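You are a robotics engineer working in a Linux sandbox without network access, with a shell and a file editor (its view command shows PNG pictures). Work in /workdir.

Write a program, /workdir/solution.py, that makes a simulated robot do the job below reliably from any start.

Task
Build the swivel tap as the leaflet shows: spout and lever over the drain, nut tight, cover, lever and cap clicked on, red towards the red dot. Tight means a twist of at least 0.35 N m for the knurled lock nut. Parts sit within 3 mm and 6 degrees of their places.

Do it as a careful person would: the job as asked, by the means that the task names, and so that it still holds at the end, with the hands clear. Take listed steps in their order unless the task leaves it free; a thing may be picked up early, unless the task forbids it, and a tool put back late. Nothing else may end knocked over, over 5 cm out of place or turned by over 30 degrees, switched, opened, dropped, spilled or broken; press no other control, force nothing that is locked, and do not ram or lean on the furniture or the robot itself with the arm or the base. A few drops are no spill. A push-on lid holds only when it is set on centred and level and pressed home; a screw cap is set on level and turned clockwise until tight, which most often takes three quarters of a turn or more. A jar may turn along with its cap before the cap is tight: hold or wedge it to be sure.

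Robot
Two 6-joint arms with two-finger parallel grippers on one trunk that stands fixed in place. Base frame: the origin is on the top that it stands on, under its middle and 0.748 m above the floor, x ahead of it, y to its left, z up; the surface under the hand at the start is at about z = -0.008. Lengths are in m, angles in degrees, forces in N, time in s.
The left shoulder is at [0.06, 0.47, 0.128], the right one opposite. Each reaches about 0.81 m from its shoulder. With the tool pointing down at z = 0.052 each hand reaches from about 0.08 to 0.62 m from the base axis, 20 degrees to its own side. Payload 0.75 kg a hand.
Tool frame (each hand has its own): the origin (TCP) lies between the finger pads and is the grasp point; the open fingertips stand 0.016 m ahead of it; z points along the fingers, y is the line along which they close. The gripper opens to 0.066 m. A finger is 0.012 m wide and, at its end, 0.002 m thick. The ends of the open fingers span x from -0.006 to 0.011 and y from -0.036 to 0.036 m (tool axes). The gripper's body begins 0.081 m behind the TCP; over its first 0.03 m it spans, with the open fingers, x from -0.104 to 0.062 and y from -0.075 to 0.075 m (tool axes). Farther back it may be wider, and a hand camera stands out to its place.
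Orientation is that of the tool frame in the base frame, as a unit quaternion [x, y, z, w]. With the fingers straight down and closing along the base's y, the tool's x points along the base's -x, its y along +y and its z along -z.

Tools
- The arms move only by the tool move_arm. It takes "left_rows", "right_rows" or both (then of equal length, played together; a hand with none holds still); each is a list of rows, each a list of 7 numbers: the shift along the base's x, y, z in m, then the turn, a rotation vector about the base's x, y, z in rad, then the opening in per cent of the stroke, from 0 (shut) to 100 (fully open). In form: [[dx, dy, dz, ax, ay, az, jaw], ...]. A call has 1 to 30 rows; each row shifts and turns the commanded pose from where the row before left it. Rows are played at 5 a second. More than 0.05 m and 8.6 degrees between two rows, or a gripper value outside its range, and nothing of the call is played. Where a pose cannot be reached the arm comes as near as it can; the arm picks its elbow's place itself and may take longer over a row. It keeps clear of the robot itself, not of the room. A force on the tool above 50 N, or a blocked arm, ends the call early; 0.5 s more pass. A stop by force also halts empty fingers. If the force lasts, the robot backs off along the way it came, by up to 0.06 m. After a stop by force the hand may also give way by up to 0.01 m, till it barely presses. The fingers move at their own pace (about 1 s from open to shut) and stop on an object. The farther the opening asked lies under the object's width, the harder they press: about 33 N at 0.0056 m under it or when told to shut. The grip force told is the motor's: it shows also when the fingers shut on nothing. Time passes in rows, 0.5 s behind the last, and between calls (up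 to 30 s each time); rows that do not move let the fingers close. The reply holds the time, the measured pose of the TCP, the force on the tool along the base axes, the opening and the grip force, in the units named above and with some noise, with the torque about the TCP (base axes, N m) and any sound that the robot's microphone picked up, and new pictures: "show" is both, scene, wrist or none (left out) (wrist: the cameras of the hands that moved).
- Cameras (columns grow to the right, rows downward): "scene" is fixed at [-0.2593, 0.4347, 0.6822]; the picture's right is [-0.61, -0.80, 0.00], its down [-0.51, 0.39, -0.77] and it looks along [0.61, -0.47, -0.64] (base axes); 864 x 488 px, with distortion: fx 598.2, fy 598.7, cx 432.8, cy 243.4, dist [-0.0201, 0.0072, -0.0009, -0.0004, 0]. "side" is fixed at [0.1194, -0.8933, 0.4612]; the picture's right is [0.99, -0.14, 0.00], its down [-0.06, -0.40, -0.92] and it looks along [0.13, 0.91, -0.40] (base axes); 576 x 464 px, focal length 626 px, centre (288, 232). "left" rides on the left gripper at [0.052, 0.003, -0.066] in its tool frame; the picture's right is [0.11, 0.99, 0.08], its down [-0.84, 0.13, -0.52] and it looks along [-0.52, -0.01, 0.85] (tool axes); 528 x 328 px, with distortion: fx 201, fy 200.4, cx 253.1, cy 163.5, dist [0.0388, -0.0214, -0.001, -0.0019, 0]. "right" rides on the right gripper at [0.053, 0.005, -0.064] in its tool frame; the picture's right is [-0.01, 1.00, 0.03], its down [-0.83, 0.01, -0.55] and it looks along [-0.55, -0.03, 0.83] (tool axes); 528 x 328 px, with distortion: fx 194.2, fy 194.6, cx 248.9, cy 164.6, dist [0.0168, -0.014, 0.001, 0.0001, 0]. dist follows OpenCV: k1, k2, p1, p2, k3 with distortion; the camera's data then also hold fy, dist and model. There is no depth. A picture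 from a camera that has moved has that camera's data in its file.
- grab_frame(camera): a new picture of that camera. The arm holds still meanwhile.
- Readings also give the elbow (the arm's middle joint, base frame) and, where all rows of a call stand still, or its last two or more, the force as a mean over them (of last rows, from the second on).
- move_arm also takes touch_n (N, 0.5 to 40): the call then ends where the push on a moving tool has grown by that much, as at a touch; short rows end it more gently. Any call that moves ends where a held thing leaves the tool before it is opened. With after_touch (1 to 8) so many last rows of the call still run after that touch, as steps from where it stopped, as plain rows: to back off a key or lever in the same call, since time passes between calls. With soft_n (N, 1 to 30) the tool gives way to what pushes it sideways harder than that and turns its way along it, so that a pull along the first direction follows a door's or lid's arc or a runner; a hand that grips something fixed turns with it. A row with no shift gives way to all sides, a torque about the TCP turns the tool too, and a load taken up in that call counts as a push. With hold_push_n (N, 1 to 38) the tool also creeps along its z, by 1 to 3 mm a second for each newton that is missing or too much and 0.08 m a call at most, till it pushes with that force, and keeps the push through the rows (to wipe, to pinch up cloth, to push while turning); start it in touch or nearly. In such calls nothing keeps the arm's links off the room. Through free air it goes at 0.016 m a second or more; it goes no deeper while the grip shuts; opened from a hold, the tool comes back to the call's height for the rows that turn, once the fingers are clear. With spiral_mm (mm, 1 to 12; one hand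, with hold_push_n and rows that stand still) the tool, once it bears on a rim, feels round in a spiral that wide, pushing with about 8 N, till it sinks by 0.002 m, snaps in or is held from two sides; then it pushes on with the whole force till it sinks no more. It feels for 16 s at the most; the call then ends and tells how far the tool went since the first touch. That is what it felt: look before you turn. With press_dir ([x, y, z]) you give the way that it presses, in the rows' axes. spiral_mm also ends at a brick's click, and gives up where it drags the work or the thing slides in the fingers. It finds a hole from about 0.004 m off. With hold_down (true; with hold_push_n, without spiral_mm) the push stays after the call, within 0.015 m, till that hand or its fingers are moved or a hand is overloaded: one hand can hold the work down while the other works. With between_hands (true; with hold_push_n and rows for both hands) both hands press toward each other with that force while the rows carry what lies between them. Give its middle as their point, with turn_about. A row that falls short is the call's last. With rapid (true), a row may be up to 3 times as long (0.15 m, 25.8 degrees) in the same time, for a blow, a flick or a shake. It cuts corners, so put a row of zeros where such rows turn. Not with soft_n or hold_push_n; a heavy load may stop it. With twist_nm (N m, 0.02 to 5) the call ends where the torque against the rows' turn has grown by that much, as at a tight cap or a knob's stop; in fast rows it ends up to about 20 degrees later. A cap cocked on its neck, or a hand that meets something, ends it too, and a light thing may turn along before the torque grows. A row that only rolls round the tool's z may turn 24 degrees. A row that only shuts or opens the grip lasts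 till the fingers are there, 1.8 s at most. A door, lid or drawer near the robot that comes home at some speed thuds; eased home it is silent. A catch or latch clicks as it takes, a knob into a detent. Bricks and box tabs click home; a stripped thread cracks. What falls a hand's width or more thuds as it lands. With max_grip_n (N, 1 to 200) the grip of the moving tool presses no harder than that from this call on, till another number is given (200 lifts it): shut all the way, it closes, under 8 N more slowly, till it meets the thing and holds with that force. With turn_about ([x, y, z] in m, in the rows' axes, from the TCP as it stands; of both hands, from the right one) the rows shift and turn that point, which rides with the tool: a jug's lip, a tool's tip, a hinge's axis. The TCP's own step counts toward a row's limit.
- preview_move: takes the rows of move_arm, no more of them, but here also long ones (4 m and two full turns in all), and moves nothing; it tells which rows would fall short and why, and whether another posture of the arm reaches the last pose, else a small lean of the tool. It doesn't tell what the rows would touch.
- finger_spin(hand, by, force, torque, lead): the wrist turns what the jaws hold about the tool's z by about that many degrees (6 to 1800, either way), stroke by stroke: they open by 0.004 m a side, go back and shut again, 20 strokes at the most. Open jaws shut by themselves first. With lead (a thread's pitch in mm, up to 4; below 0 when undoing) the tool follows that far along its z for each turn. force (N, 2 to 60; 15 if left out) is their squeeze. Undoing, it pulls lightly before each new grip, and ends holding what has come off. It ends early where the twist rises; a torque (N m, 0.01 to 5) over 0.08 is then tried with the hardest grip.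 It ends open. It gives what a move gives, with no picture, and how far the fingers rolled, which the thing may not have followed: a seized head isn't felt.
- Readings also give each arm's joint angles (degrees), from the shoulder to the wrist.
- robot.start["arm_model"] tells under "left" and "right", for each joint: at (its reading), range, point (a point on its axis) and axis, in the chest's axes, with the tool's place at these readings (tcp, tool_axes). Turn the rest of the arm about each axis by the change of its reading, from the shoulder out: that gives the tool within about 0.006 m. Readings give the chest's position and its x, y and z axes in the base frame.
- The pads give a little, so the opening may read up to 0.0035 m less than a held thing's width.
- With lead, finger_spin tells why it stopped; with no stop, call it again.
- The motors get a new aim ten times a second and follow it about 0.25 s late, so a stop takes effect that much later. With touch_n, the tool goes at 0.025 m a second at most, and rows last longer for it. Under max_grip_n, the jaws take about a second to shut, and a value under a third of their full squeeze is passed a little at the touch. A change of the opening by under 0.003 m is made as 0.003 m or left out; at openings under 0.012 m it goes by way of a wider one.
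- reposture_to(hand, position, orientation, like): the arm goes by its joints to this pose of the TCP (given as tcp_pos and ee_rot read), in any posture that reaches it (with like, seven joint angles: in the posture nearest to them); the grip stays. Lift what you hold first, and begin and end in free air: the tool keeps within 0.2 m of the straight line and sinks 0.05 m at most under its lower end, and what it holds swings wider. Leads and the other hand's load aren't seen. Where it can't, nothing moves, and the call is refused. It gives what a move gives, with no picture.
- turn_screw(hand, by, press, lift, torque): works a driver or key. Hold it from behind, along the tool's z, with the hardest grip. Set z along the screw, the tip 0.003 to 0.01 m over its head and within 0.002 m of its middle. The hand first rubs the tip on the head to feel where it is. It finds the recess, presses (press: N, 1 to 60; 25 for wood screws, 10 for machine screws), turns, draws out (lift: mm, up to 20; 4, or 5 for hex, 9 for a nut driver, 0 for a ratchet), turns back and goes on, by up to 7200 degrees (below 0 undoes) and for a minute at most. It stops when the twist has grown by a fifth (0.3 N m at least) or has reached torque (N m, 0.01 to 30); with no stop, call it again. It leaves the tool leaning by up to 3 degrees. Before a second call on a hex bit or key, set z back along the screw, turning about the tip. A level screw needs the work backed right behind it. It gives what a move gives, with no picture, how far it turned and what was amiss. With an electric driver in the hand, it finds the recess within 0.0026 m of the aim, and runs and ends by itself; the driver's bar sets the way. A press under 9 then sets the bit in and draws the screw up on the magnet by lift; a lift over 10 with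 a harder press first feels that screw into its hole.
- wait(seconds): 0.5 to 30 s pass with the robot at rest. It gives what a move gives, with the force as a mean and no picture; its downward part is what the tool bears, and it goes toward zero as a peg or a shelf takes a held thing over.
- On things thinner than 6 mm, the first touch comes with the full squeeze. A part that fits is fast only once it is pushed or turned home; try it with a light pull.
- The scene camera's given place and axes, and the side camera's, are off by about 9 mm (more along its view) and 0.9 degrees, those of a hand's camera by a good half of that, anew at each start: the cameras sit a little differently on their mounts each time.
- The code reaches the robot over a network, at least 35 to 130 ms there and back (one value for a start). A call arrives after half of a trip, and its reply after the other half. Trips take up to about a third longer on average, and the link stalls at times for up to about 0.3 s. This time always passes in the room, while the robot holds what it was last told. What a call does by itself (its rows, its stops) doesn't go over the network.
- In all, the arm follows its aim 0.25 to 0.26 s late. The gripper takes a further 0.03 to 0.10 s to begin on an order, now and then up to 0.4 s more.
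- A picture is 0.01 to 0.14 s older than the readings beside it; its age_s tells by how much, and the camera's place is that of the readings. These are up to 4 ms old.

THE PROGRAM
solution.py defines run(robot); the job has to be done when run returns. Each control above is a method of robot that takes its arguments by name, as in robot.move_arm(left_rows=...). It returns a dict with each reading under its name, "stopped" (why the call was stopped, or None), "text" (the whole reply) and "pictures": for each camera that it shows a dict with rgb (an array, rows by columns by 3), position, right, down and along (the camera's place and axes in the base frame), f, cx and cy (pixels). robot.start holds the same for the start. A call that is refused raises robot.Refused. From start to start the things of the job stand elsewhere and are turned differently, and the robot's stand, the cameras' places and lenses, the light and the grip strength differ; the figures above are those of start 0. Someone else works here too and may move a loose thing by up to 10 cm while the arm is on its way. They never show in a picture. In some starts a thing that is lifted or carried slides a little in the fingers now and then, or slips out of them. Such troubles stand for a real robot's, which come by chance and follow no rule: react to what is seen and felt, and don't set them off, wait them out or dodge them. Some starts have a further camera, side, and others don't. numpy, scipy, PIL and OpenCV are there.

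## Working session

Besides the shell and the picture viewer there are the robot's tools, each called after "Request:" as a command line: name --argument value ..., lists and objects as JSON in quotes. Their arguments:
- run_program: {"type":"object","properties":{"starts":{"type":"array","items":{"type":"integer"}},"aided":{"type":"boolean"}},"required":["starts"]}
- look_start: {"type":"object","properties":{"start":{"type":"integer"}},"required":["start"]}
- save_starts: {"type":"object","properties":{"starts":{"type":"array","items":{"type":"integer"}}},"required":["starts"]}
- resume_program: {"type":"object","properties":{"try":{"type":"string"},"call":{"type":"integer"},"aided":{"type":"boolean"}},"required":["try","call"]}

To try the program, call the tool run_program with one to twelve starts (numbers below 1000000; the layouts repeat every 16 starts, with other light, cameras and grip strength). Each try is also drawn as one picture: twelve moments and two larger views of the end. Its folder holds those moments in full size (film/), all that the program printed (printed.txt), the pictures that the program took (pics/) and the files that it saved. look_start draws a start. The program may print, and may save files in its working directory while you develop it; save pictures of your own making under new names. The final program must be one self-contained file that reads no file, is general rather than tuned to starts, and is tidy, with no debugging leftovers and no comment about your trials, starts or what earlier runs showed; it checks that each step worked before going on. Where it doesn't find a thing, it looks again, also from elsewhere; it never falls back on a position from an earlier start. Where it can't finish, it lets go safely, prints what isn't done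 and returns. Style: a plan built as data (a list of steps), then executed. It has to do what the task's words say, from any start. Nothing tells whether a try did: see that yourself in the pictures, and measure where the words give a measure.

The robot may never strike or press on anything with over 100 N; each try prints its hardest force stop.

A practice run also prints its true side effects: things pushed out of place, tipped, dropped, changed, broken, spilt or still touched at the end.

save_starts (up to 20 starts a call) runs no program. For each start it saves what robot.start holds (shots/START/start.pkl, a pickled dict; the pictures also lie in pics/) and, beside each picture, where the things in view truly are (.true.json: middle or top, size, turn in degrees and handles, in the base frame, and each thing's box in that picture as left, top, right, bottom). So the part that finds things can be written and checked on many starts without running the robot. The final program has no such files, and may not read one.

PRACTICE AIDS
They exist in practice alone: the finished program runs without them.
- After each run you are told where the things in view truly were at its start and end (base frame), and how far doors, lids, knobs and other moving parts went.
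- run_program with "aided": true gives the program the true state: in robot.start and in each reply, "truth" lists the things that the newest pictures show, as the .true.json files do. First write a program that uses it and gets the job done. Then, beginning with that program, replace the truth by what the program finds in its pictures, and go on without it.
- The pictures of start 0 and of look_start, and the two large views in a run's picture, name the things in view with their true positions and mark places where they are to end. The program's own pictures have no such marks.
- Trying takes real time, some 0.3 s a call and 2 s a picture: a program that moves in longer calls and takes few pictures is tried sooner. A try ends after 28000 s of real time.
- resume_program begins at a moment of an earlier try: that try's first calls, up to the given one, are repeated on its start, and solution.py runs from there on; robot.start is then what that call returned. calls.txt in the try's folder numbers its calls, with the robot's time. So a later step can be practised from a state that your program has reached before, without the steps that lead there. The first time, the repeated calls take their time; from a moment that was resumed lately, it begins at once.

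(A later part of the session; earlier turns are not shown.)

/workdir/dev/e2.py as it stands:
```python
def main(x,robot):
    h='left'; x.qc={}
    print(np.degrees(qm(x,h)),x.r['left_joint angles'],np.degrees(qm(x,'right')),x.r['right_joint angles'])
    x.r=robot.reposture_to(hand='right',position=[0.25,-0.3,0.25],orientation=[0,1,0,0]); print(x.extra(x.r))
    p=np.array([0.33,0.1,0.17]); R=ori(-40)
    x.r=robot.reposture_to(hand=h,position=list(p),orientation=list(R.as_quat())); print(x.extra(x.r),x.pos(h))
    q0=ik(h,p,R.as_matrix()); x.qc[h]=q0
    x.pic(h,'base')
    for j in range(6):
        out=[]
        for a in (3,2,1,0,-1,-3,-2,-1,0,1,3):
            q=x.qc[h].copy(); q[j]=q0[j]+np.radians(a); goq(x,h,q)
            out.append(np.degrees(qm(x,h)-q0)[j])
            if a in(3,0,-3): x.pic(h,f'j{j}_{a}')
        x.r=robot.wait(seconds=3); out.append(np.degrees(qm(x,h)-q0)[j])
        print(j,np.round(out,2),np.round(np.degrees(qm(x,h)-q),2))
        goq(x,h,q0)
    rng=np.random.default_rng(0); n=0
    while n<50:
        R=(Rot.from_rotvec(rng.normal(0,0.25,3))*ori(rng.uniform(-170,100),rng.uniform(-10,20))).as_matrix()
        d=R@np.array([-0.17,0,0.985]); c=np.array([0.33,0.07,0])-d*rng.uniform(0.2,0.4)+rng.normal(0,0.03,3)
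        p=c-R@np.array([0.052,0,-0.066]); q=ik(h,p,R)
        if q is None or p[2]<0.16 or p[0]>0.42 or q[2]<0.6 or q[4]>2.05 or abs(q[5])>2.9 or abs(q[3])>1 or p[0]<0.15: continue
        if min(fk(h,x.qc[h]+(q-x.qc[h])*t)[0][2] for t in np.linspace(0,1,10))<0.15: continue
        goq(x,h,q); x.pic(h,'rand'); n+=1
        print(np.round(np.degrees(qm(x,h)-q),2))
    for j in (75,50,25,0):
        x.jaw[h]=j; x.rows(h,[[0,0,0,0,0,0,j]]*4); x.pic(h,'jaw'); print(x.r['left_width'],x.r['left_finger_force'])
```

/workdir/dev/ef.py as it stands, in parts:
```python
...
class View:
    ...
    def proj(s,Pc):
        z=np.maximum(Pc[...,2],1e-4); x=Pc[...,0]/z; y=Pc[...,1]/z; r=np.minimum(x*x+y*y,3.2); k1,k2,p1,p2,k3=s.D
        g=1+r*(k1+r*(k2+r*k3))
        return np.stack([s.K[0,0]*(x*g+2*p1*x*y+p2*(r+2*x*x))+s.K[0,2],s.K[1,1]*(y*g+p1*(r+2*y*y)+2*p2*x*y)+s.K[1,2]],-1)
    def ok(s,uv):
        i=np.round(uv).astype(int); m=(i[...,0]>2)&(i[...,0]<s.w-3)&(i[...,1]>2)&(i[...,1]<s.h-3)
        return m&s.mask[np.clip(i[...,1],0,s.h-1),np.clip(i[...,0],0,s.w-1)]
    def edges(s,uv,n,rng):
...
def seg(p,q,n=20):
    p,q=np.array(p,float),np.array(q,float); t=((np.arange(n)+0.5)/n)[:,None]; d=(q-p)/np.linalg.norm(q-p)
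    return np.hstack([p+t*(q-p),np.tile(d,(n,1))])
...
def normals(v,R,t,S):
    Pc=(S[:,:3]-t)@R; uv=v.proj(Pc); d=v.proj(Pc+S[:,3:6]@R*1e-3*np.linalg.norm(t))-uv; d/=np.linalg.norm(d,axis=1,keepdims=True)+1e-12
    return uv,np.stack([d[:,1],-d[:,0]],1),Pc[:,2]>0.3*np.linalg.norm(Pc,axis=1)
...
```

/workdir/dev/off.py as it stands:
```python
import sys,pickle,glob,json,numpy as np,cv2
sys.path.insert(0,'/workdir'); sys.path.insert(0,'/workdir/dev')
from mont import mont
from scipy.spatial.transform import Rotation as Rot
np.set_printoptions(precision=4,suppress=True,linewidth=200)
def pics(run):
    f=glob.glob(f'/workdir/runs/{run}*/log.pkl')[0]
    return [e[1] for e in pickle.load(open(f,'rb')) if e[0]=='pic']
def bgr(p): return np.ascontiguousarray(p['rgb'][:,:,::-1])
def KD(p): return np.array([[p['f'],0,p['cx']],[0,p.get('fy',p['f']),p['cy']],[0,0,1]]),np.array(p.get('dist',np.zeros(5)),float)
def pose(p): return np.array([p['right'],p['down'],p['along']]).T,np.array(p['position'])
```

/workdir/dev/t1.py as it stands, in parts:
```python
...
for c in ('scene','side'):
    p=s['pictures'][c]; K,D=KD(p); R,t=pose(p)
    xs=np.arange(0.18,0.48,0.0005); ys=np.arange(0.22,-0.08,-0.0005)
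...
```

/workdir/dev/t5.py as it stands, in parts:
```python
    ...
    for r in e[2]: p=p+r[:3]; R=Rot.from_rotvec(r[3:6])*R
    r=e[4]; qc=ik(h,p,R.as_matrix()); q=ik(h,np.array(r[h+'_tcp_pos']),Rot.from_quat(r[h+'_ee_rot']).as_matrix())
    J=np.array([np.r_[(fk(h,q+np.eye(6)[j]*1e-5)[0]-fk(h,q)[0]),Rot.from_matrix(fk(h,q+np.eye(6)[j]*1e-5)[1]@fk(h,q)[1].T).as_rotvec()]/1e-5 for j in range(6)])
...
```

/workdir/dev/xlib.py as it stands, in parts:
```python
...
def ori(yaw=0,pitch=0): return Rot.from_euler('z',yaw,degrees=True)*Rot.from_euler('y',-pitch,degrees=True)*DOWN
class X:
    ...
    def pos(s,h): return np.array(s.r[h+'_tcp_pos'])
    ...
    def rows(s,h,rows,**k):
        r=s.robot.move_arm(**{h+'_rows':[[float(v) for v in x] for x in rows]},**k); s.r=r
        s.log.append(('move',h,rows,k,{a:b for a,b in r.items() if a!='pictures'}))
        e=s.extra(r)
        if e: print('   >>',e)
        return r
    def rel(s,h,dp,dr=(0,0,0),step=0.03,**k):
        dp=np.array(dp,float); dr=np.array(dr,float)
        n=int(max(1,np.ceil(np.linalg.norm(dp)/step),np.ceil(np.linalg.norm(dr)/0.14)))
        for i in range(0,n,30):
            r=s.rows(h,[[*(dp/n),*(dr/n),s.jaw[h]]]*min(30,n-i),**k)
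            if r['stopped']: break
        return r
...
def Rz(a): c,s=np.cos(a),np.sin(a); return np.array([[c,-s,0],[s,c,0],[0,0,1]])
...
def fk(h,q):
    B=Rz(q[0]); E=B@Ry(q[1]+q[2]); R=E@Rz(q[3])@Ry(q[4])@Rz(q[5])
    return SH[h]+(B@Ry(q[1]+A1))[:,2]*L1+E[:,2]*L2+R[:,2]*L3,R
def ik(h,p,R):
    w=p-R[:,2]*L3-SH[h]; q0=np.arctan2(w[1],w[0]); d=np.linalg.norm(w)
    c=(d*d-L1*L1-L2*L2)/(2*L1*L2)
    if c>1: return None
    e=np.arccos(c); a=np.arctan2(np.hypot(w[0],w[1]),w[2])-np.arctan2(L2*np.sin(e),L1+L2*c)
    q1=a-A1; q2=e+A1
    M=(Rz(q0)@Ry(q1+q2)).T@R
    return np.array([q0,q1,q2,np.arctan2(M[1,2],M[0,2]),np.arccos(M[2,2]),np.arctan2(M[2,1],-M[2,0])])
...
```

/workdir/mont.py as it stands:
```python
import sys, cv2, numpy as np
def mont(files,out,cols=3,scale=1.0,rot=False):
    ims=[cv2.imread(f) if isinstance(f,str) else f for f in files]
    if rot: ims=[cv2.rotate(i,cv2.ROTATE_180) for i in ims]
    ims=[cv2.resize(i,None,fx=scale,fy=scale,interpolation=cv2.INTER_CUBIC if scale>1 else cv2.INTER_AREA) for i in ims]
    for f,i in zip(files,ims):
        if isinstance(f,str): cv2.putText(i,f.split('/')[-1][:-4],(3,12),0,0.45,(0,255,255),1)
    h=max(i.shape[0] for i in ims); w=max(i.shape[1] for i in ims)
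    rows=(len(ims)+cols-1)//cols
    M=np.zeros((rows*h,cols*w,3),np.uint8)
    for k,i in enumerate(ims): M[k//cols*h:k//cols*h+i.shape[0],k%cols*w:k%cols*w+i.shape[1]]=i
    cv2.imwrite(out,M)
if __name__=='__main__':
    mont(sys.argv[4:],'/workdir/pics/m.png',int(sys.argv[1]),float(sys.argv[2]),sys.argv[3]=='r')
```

```bash
cd /workdir; cat > dev/e4.py <<'EOF'
DB=np.radians([0.42,0.65,0.6,0.38,0.33,0.45])
def main(x,robot):
    h='left'
    np.set_printoptions(precision=1,linewidth=250)
    x.r=robot.reposture_to(hand='right',position=[0.25,-0.3,0.25],orientation=[0,1,0,0])
    p=np.array([0.36,0.08,0.17]); R=ori(-52)
    x.r=robot.reposture_to(hand=h,position=list(p),orientation=list(R.as_quat()))
    B=Rz(np.radians(-52.4))
    for ax,sgn in ((0,1),(0,-1),(1,1),(1,-1),(2,1),(2,-1)):
        o=[]
        for i in range(30):
            x.rel(h,B[:,ax]*0.0005*sgn); o.append(B.T@(x.pos(h)-p)*1000)
        o=np.array(o); print('ax',ax,sgn,o[:,ax],o[-1])
    q=ik(h,p,R.as_matrix())
    for name,amps in (('a',[1.4,1.4,-1.4,-1.4]*2),('b',np.repeat([a*(-1)**i for i,a in enumerate(np.linspace(1.4,0.6,8))],2))):
      for step in (0,0.0003):
        o=[]
        for i in range(10):
            p0,R0=fk(h,q); p0=p0-B@np.ones(3)*step*(1 if name=='a' else -1); rows=[]
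            for a in list(amps)+[0]:
                p1,R1=fk(h,q+a*DB*[1,1,-1,1,1,1]); rows.append([*(p1-p0),*Rot.from_matrix(R1@R0.T).as_rotvec(),x.jaw[h]]); p0,R0=p1,R1
            x.rows(h,rows); o.append(B.T@(x.pos(h)-p)*1000)
        print(name,step); print(np.array(o).T)
    o=[]
    for i in range(10):
        x.r=robot.wait(seconds=0.5); o.append(np.r_[B.T@(x.pos(h)-p)*1000,B.T@x.r[h+'_wrist_force']])
    print(np.array(o).T)
EOF
cat dev/xlib.py dev/e4.py > solution.py
```

```text
(no output)
```

Request:
run_program --starts '[0]'

```text
start 0: the program ran to its end; ended at 278 s after 232 calls; force stops 0; side effects: none; picture: runs/007_start0/film.png
truly, at the start (base frame, m): slide ring middle [0.326, 0.245, -0.004], turned 76.0 degrees; chrome spout middle [0.47, 0.144, 0.013], turned -174.0 degrees; slide ring middle [0.191, 0.221, -0.004], turned 60.0 degrees; tap cartridge middle [0.197, -0.017, 0.024], turned 19.0 degrees; knurled lock nut middle [0.23, -0.279, 0.0], turned -34.0 degrees; dome cover middle [0.325, -0.37, 0.005], turned 65.0 degrees; tap lever middle [0.403, -0.095, 0.007], turned -150.0 degrees; index cap middle [0.371, -0.249, -0.003], turned -52.0 degrees; leaflet middle [0.64, 0.093, 0.131], turned -81.0 degrees
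truly, at the end (base frame, m): slide ring middle [0.326, 0.245, -0.004], turned 76.0 degrees; chrome spout middle [0.47, 0.144, 0.013], turned -174.0 degrees; slide ring middle [0.191, 0.221, -0.004], turned 60.0 degrees; tap cartridge middle [0.197, -0.017, 0.024], turned 19.0 degrees; knurled lock nut middle [0.23, -0.279, 0.0], turned -34.0 degrees; dome cover middle [0.325, -0.37, 0.005], turned 65.0 degrees; tap lever middle [0.403, -0.095, 0.007], turned -150.0 degrees; index cap middle [0.371, -0.249, -0.003], turned -52.0 degrees; leaflet middle [0.64, 0.093, 0.131], turned -81.0 degrees
ax 0 1 [-3.4 -3.4 -2.4 -1.3 -0.6  0.   0.   0.3  1.9  1.9  1.9  2.3  3.8  3.9  4.   4.2  5.   5.7  6.6  6.9  8.   8.   8.5  9.3  9.9 10.3 10.3 11.1 12.  12. ] [12.   2.9 -9.8]
ax 0 -1 [12.  12.  12.  12.1 12.6 12.3 12.  10.7 10.6 10.5 10.   9.6  9.6  9.6  8.2  8.1  7.1  6.9  5.9  5.8  5.4  5.4  5.4  3.9  3.4  3.   1.4  1.4  0.9  0.7] [  0.7   2.4 -16.8]
ax 1 1 [ 2.3  2.4  2.3  2.3  2.4  2.4  2.4  2.7  2.7  2.7  2.7  2.7  2.9  4.2  4.2  5.2  5.2  6.2  6.3  6.3  6.3  7.4  8.2  8.2  9.1  9.3  9.5 10.7 10.7 11. ] [ -0.8  11.  -17.2]
ax 1 -1 [11.  11.  11.  11.  11.  10.9 10.9 10.9 10.9 11.1 11.1 11.1 11.1 11.1 11.1 10.3  9.3  8.8  8.8  8.1  8.1  7.4  6.8  6.3  5.7  5.1  4.7  4.2  3.8  3.4] [ -0.4   3.4 -18.2]
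ax 2 1 [-18.2 -18.2 -18.2 -18.2 -18.2 -18.1 -18.1 -18.1 -17.  -15.5 -15.4 -15.4 -13.6 -13.5 -12.3 -12.2 -12.2 -11.7 -10.7 -10.2 -10.2  -9.5  -8.8  -7.8  -7.7  -7.7  -6.1  -5.7  -5.4  -5.4] [-1.6  2.8 -5.4]
ax 2 -1 [ -5.4  -5.4  -5.4  -5.4  -5.4  -5.4  -5.2  -5.2  -5.2  -5.9  -5.9  -5.9  -7.5  -7.5  -7.5  -9.   -9.6  -9.8 -10.9 -11.1 -11.1 -12.3 -12.3 -13.2 -13.2 -13.2 -13.5 -15.  -16.  -16.2] [  0.2   2.5 -16.2]
a 0
[[ -1.6  -3.5  -1.9  -2.3  -2.1  -0.9  -0.8  -2.6  -2.4  -0.4]
 [ -0.6  -1.   -1.7  -2.2  -2.3  -3.7  -0.7  -1.2  -2.1  -1.5]
 [-14.2 -12.8 -13.2 -13.8 -13.8 -14.3 -14.6 -14.1 -13.6 -12.7]]
a 0.0003
[[  0.6  -1.    1.1   0.    0.8   0.7   2.1   0.9   3.4   2.5]
 [ -3.1  -1.3  -0.9  -1.3  -0.4   0.6  -0.4   0.8   0.9  -0.4]
 [-13.9 -11.6 -12.6 -13.5 -13.5 -12.9 -13.4 -12.6 -13.  -10.2]]
b 0
[[  2.9   4.1   3.2   3.3   4.    3.    2.1   4.    3.    2.9]
 [  2.2   1.2   2.8   0.1   1.2   1.3   1.7   1.3  -0.5   0.5]
 [-10.8 -11.2 -10.1 -11.6 -11.8  -9.8 -11.  -11.4 -11.9 -11.8]]
b 0.0003
[[  1.2   3.3   3.3   2.8   1.8   1.4   0.6   2.8   0.8  -0.6]
 [  1.1   1.    0.8   0.6   0.2  -0.3  -1.2   0.1  -2.3  -3.4]
 [-13.8 -13.9 -13.2 -12.9 -12.5 -12.9 -12.7 -15.6 -18.6 -16. ]]
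[[ -0.6  -0.6  -0.6  -0.6  -0.6  -0.5  -0.5  -0.5  -0.5  -0.5]
 [ -3.4  -3.4  -3.4  -3.4  -3.4  -3.4  -3.4  -3.4  -3.4  -3.4]
 [-16.  -16.  -16.  -16.  -16.  -16.  -16.  -16.  -16.  -16. ]
 [ -4.5  -4.9  -4.7  -5.2  -4.3  -4.5  -5.6  -4.4  -4.5  -4.1]
 [  0.3  -0.4  -0.5  -0.4  -1.    0.3  -0.4  -0.3  -0.2  -0.5]
 [ -2.8  -2.9  -2.1  -2.4  -1.9  -2.1  -1.8  -1.4  -2.   -1.5]]
```

```bash
cd /workdir; cat > dev/t6.py <<'EOF'
from off import *
P=pics('005')[-5:]
out=[]
for p in (P[0],P[2],P[4]):
    im=cv2.resize(bgr(p),None,fx=1.8,fy=1.8,interpolation=cv2.INTER_CUBIC); im=(255*(im/255.)**0.6).astype(np.uint8)
    out.append(im[180:])
mont(out,'/workdir/pics/m.png',2)
EOF
python3 dev/t6.py
```

```text
(no output)
```

View /workdir/pics/m.png

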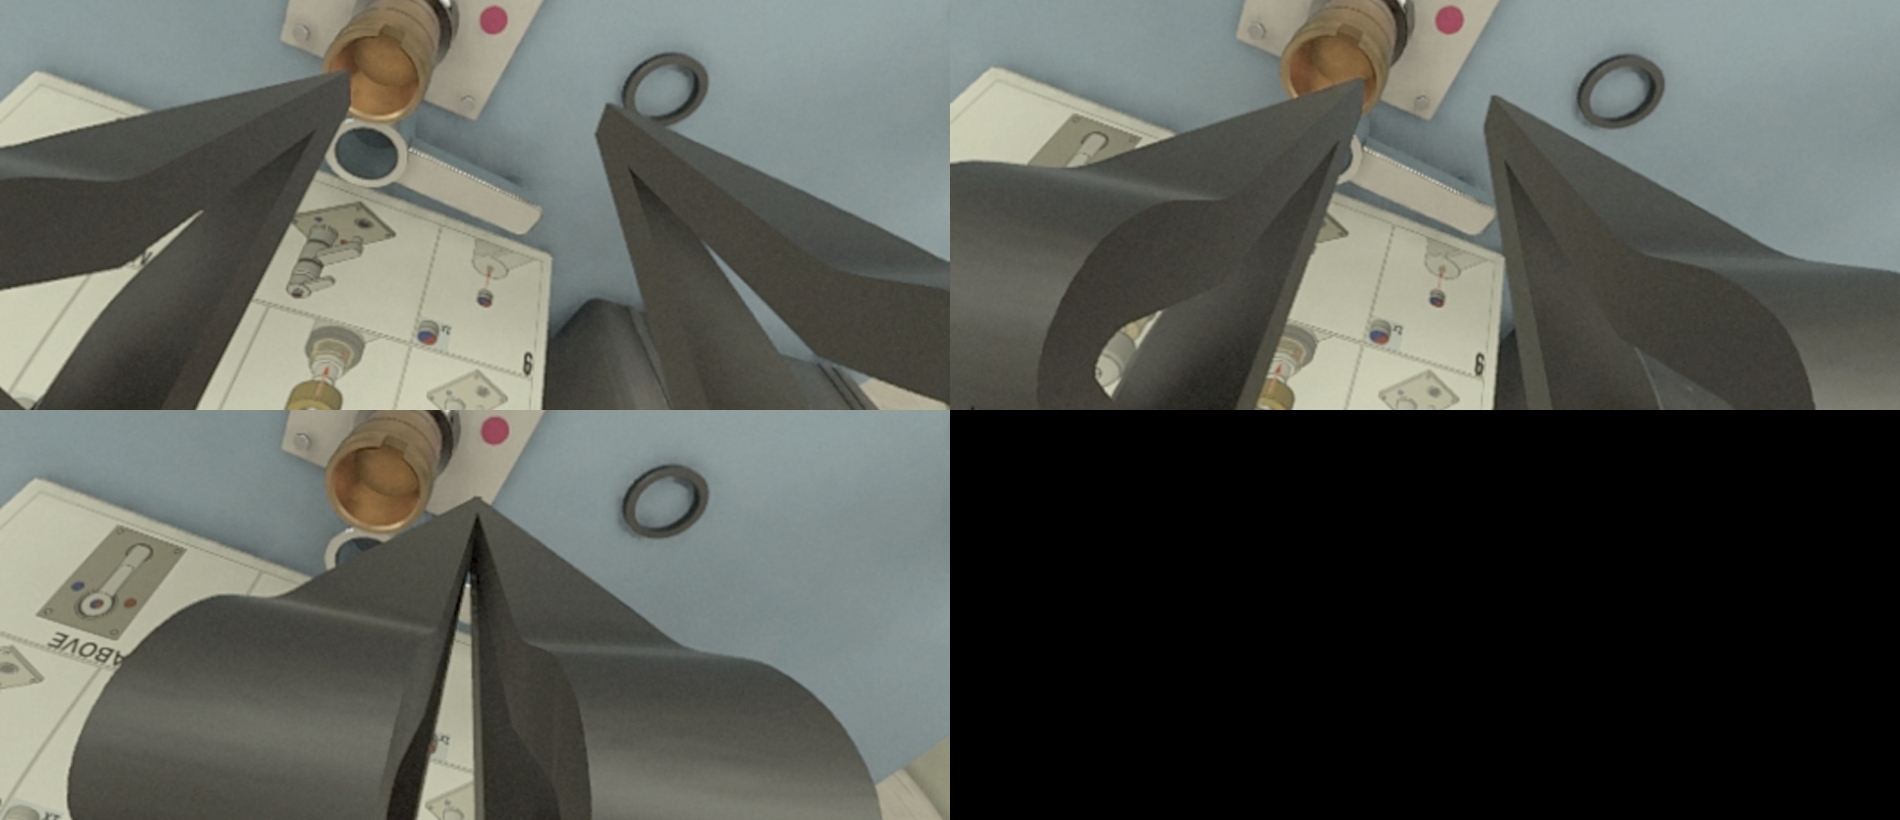

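```bash
cd /workdir; cat > dev/t7.py <<'EOF'
from ef import *
def mount(p,r,h):
    Rt=Rot.from_quat(r[h+'_ee_rot']).as_matrix(); R,t=pose(p); return Rot.from_matrix(Rt.T@R).as_matrix(),Rt.T@(t-np.array(r[h+'_tcp_pos']))*1000
A=pics('005'); P=A[-5:]
ms=[mount(p,p['read'],'left') for p in A]; Rc=Rot.from_matrix([m[0] for m in ms]).mean().as_matrix()@Rot.from_rotvec(np.radians([0,.33,.25])).as_matrix(); tc=np.mean([m[1] for m in ms],0)+[-2,-6.95,-2.8]
v=View(P[0])
def ray(u): return Rc@np.r_[cv2.undistortPoints(np.array([[u]],float),v.K,v.D).ravel(),1]
for u,y in (((192.8,138.9),-33),((195,158.3),-33),((337.8,156.7),33),((331.1,174.4),33),((107.8,327.8),-36),((370.6,327.8),36),((0,182.2),-52),((527.8,245.6),52)):
    d=ray(u); print(tc+d*(y-tc[1])/d[1])
g=np.array([5,0,15, -5,15, -22,3,  5,2, 14,19.])
def model(g,w):
    o=[]
    for k in(-1,1):
        f=lambda x,y,z:(x,k*(y+w/2),z)
        o+=[seg(f(g[0]-1,g[1],g[2]),f(g[3]+1,g[1],g[4]),6),seg(f(g[3],g[1],g[4]),f(g[5],g[6],-35),30),seg(f(g[7],g[8],14),f(g[9],g[10],-25),30)]
    return np.vstack(o)
lab=np.tile([0]*6+[1]*30+[2]*30,2)
def meas(v,g,R,t,rng):
    S=model(g,v.wd); uv,n,f=normals(v,R,t,S); m=f&v.ok(uv)&((lab==2)|(v.wd>25)); idx=np.where(m)[0]
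    off,b=v.edges(uv[m],n[m],rng); k=b>12
    return idx[k],(uv[m]+n[m]*off[:,None])[k],n[m][k]
def res(v,g,R,t,M): return ((v.proj((model(g,v.wd)[M[0],:3]-t)@R)-M[1])*M[2]).sum(1)
V=[]
for p in A[-12:]:
    v=View(p); v.wd=p['read']['left_width']*1000; V.append(v)
g0=g.copy()
for rng in (25,15,8,4,2,2):
    M=[meas(v,g,Rc,tc,rng) for v in V]
    r=least_squares(lambda g:np.concatenate([res(v,g,Rc,tc,m) for v,m in zip(V,M)]+[(g-g0)*0.05]),g,loss='cauchy',f_scale=rng/4); g=r.x; print(g,np.median(np.abs(r.fun)))
U=lambda d,R=Rc,t=tc:(R@Rot.from_rotvec(np.radians(d[:3])).as_matrix(),t+d[3:6])
r=least_squares(lambda x:np.concatenate([res(v,x[:11],*U(x[11:]),m) for v,m in zip(V,M)]+[(x[:11]-g0)*0.02,x[11:]*[3,3,3,.5,.5,.5]]),np.r_[g,np.zeros(6)],loss='cauchy',f_scale=.5); print(r.x,np.median(np.abs(r.fun))); g=r.x[:11]
o=[]
for i in list(range(34))+[48,160]:
    s=pickle.load(open(f'/workdir/shots/{i}/start.pkl','rb'))
    for h in('left','right'):
        v=View(s['pictures'][h]); v.wd=s[h+'_width']*1000; R,t=mount(v.p,s,h); d=np.zeros(6)
        for rng in (30,20,10,5,2):
            M=meas(v,g,*U(d,R,t),rng)
            r=least_squares(lambda d:np.r_[res(v,g,*U(d,R,t),M),d*[1,1,1,.1,.1,.1]*rng/2],d,loss='cauchy',f_scale=rng/4); d=r.x
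        o.append(np.r_[d,np.median(np.abs(r.fun)),len(M[0]),t])
o=np.array(o); print(o[:6]); print(o.mean(0),o.std(0),o.max(0),o.min(0),sep='\n')
EOF
python3 dev/t7.py
```

```text
[  8.8105 -33.      14.7261]
[ -2.3289 -33.      16.2194]
[ 9.2447 33.     14.606 ]
[-0.4999 33.     14.5288]
[-17.4443 -36.     -46.9415]
[-18.0001  36.     -39.0452]
[ 21.4677 -52.     -39.0825]
[ 21.8095  52.     -38.5842]
[-28.3387  -0.353   16.746   -1.0057  12.6713 -17.1452   3.4198  10.0591  -0.3453  16.6857  19.707 ] 0.5178333567234819
[-20.3782  -0.0302  10.2727  -2.2322  10.4056 -17.1878   3.66     9.8783  -0.1642  16.971   18.9029] 0.4029623551270431
[  4.749    0.2361   9.8745  -2.9287   9.2873 -17.1245   3.7182   9.6543   0.2627  17.2689  18.1232] 0.3791131652808008
[  0.7689   0.0572  18.2262  -2.3631  10.5073 -16.9553   3.6662   9.5646   0.4608  17.533   17.4885] 0.3145778257879545
[ 81.7551   0.7793 651.1596  -5.1921   2.2064 -14.8349   2.5868   9.581    0.3707  17.6757  17.3066] 0.20087307833922052
[ -5.1922   0.6318  15.5265  -3.7463   8.8386 -14.4512   2.3767   9.5788   0.3723  17.6884  17.2684] 0.19279180214838432
[ -7.0893   1.6488   9.9397  -8.9363 -10.5329 -18.733    4.5689   9.4998   0.4666  16.8431  18.9374  -0.0092   0.2033   0.2846   0.0052  -0.2388  -0.2299] 0.07862560781971686
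[[  0.9931  -2.5467   3.3991   4.3929   5.267  -24.4563   0.0693 113.      52.4147   2.926  -64.2324]
 [ -0.126   -0.1418   0.1389   2.5787  -1.12     0.9365   0.0622 125.      52.6618   4.1267 -64.459 ]
 [ -0.3172   0.2286   0.2214  -1.6786  -3.6411   3.3411   0.1033 121.      48.5048   3.0198 -65.0213]
 [ -0.5231  -0.5868  -0.1577  -6.0429   6.7205  13.3791   0.0614 131.      51.4243  -0.2034 -69.8862]
 [  0.4741   0.0035   0.4752   4.1957   0.7523  -8.8517   0.134  114.      46.8521  -1.5692 -66.3945]
 [ -0.2812  -0.5968   0.0508   7.2055   1.6843  -1.0411   0.064  131.      45.4463  -4.0875 -65.1105]]
[ -0.1607  -0.136    0.1506   0.5261   1.09    -1.2021   0.0764 120.7917  49.914   -0.6157 -66.044 ]
[ 0.4176  1.1222  0.792   4.106   3.7507  6.8233  0.0206 11.2558  3.1519  4.8337  2.0154]
[  0.995    5.5514   3.3991   8.6022   8.2428  24.6051   0.1624 132.      56.1155   8.8868 -62.313 ]
[ -1.3331  -3.0775  -3.8644 -10.7521 -16.7208 -24.4563   0.0488  68.      43.5073  -9.1673 -70.0956]
```

```bash
cd /workdir; python3 - <<'EOF'
s=open('dev/t7.py').read()
s=s.replace("g=np.array([5,0,15, -5,15, -22,3,  5,2, 14,19.])","g=np.array([9,0,14.7, -1.4,15, -16,3,  9.5,.5, 17,19.])").replace("for rng in (25,15,8,4,2,2):","for rng in (6,4,2,2):").replace("(g-g0)*0.05","(g-g0)*0.5").replace("(x[:11]-g0)*0.02","(x[:11]-g0)*0.3")
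s=s.replace("""        for rng in (30,20,10,5,2):""","""        S=model(g,v.wd)[::2]; C=np.stack(np.meshgrid(*[np.arange(-14,14.1,1.)]*3),-1).reshape(-1,3)
        uv,n,f=normals(v,R,t,S); q=v.proj((S[None,:,:3]-t-C[:,None])@R); n=n*np.where(lab[::2]==2,-1,1)[:,None]*np.sign(S[:,1:2])
        L=cv2.GaussianBlur(np.log(v.img.max(2)+20),(0,0),1.5); sm=lambda q:cv2.remap(L,q.astype(np.float32),None,cv2.INTER_LINEAR,borderMode=cv2.BORDER_REPLICATE)
        e=(np.tanh((sm(q+2.5*n)-sm(q-2.5*n))*2)*v.ok(q)).sum(1); d[3:]=C[np.abs(e).argmax()]; sg=np.sign(e[np.abs(e).argmax()])
        for rng in (6,3,2):""").replace("len(M[0]),t]","len(M[0]),sg]").replace("    d=ray(u); print(tc+d*(y-tc[1])/d[1])","    pass")
open('dev/t7.py','w').write(s)
EOF
python3 dev/t7.py; cat > dev/t8.py <<'EOF'
from off import *
from xlib import *
L=[e for e in pickle.load(open('/workdir/runs/005_start0/log.pkl','rb')) if e[0]=='qc'][-50:]
qc=np.array([e[2] for e in L]); q=np.array([e[3] for e in L]); sg=np.tanh(np.diff(q,axis=0)/0.02); q=q[1:]; e=np.degrees(q-qc[1:]); n=np.linspace(0,1,len(q))
f={1:[np.sin(q[:,1]+A1),np.sin(q[:,1]+q[:,2])],2:[np.sin(q[:,1]+q[:,2])]}
for j in range(6):
    A=np.array([sg[:,j],n]+f.get(j,[n*0+1])).T; c=np.linalg.lstsq(A,e[:,j],rcond=None)[0]; print(j,c,(A@c-e[:,j]).std())
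EOF
python3 dev/t8.py
```

```text
[  9.0118  -0.2253  15.3634  -1.0525  15.2509 -16.8727   3.6175   9.6376   0.3157  17.3865  17.8104] 0.30459610494544287
[  8.9927  -0.2034  15.3785  -1.086   15.3346 -16.6807   3.5325   9.5875   0.4064  17.4988  17.5622] 0.2848883657665827
[  8.9991  -0.1319  15.5544  -1.1889  15.5236 -14.8694   2.598    9.5866   0.3533  17.6658  17.336 ] 0.1745380056876687
[  8.9987  -0.1111  15.6015  -1.2111  15.5807 -14.8235   2.575    9.5823   0.3622  17.6783  17.296 ] 0.16283691746850695
[  8.9811  -0.208   15.0163  -1.0007  15.0211 -18.8052   4.6601   9.5395   0.5344  16.9996  18.7323  -0.0154   0.0779   0.2375   0.1221  -0.1324  -0.2726] 0.08056223162734091
[[ -0.0233   0.4287   0.518   -1.9615  -7.1419  -3.2089   0.0724 111.      -1.    ]
 [ -0.098   -0.0269   0.1654   2.6913  -1.2381   0.7547   0.0626 126.      -1.    ]
 [ -0.2807   0.0676   0.1652  -1.5843  -3.4607   3.2134   0.1346 122.      -1.    ]
 [ -0.5563  -0.4277  -0.0991  -5.9554   6.6261  13.4615   0.0603 132.      -1.    ]
 [  0.5852   0.2147   0.5525   4.293    0.477   -9.3623   0.0773 119.      -1.    ]
 [ -0.2679  -0.6939   0.0018   7.3037   1.7789  -1.1855   0.0632 132.      -1.    ]]
[ -0.1789   0.0316   0.0408   0.6086   0.6771  -0.8951   0.0744 121.9722  -1.    ]
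[ 0.3557  0.5007  0.387   4.084   3.0096  5.2515  0.0174 10.6965  0.    ]
[  0.7759   1.465    1.5303   8.6611   6.9791  13.4615   0.1346 132.      -1.    ]
[ -1.0241  -2.3383  -0.7817 -10.6629  -7.1419 -13.027    0.0423  84.      -1.    ]
0 [-0.3781 -0.3693 -0.0139] 0.1426075502940704
1 [-0.6554 -0.0314  1.0987  0.561 ] 0.21039985693654156
2 [-0.4512 -0.2462  0.5426] 0.28088895995885754
3 [-0.2498 -0.027   0.1299] 0.21660547934816568
4 [-0.1211  0.0423  0.0745] 0.20436356817490914
5 [-0.4275 -0.4984 -0.0728] 0.18141436428820648
```

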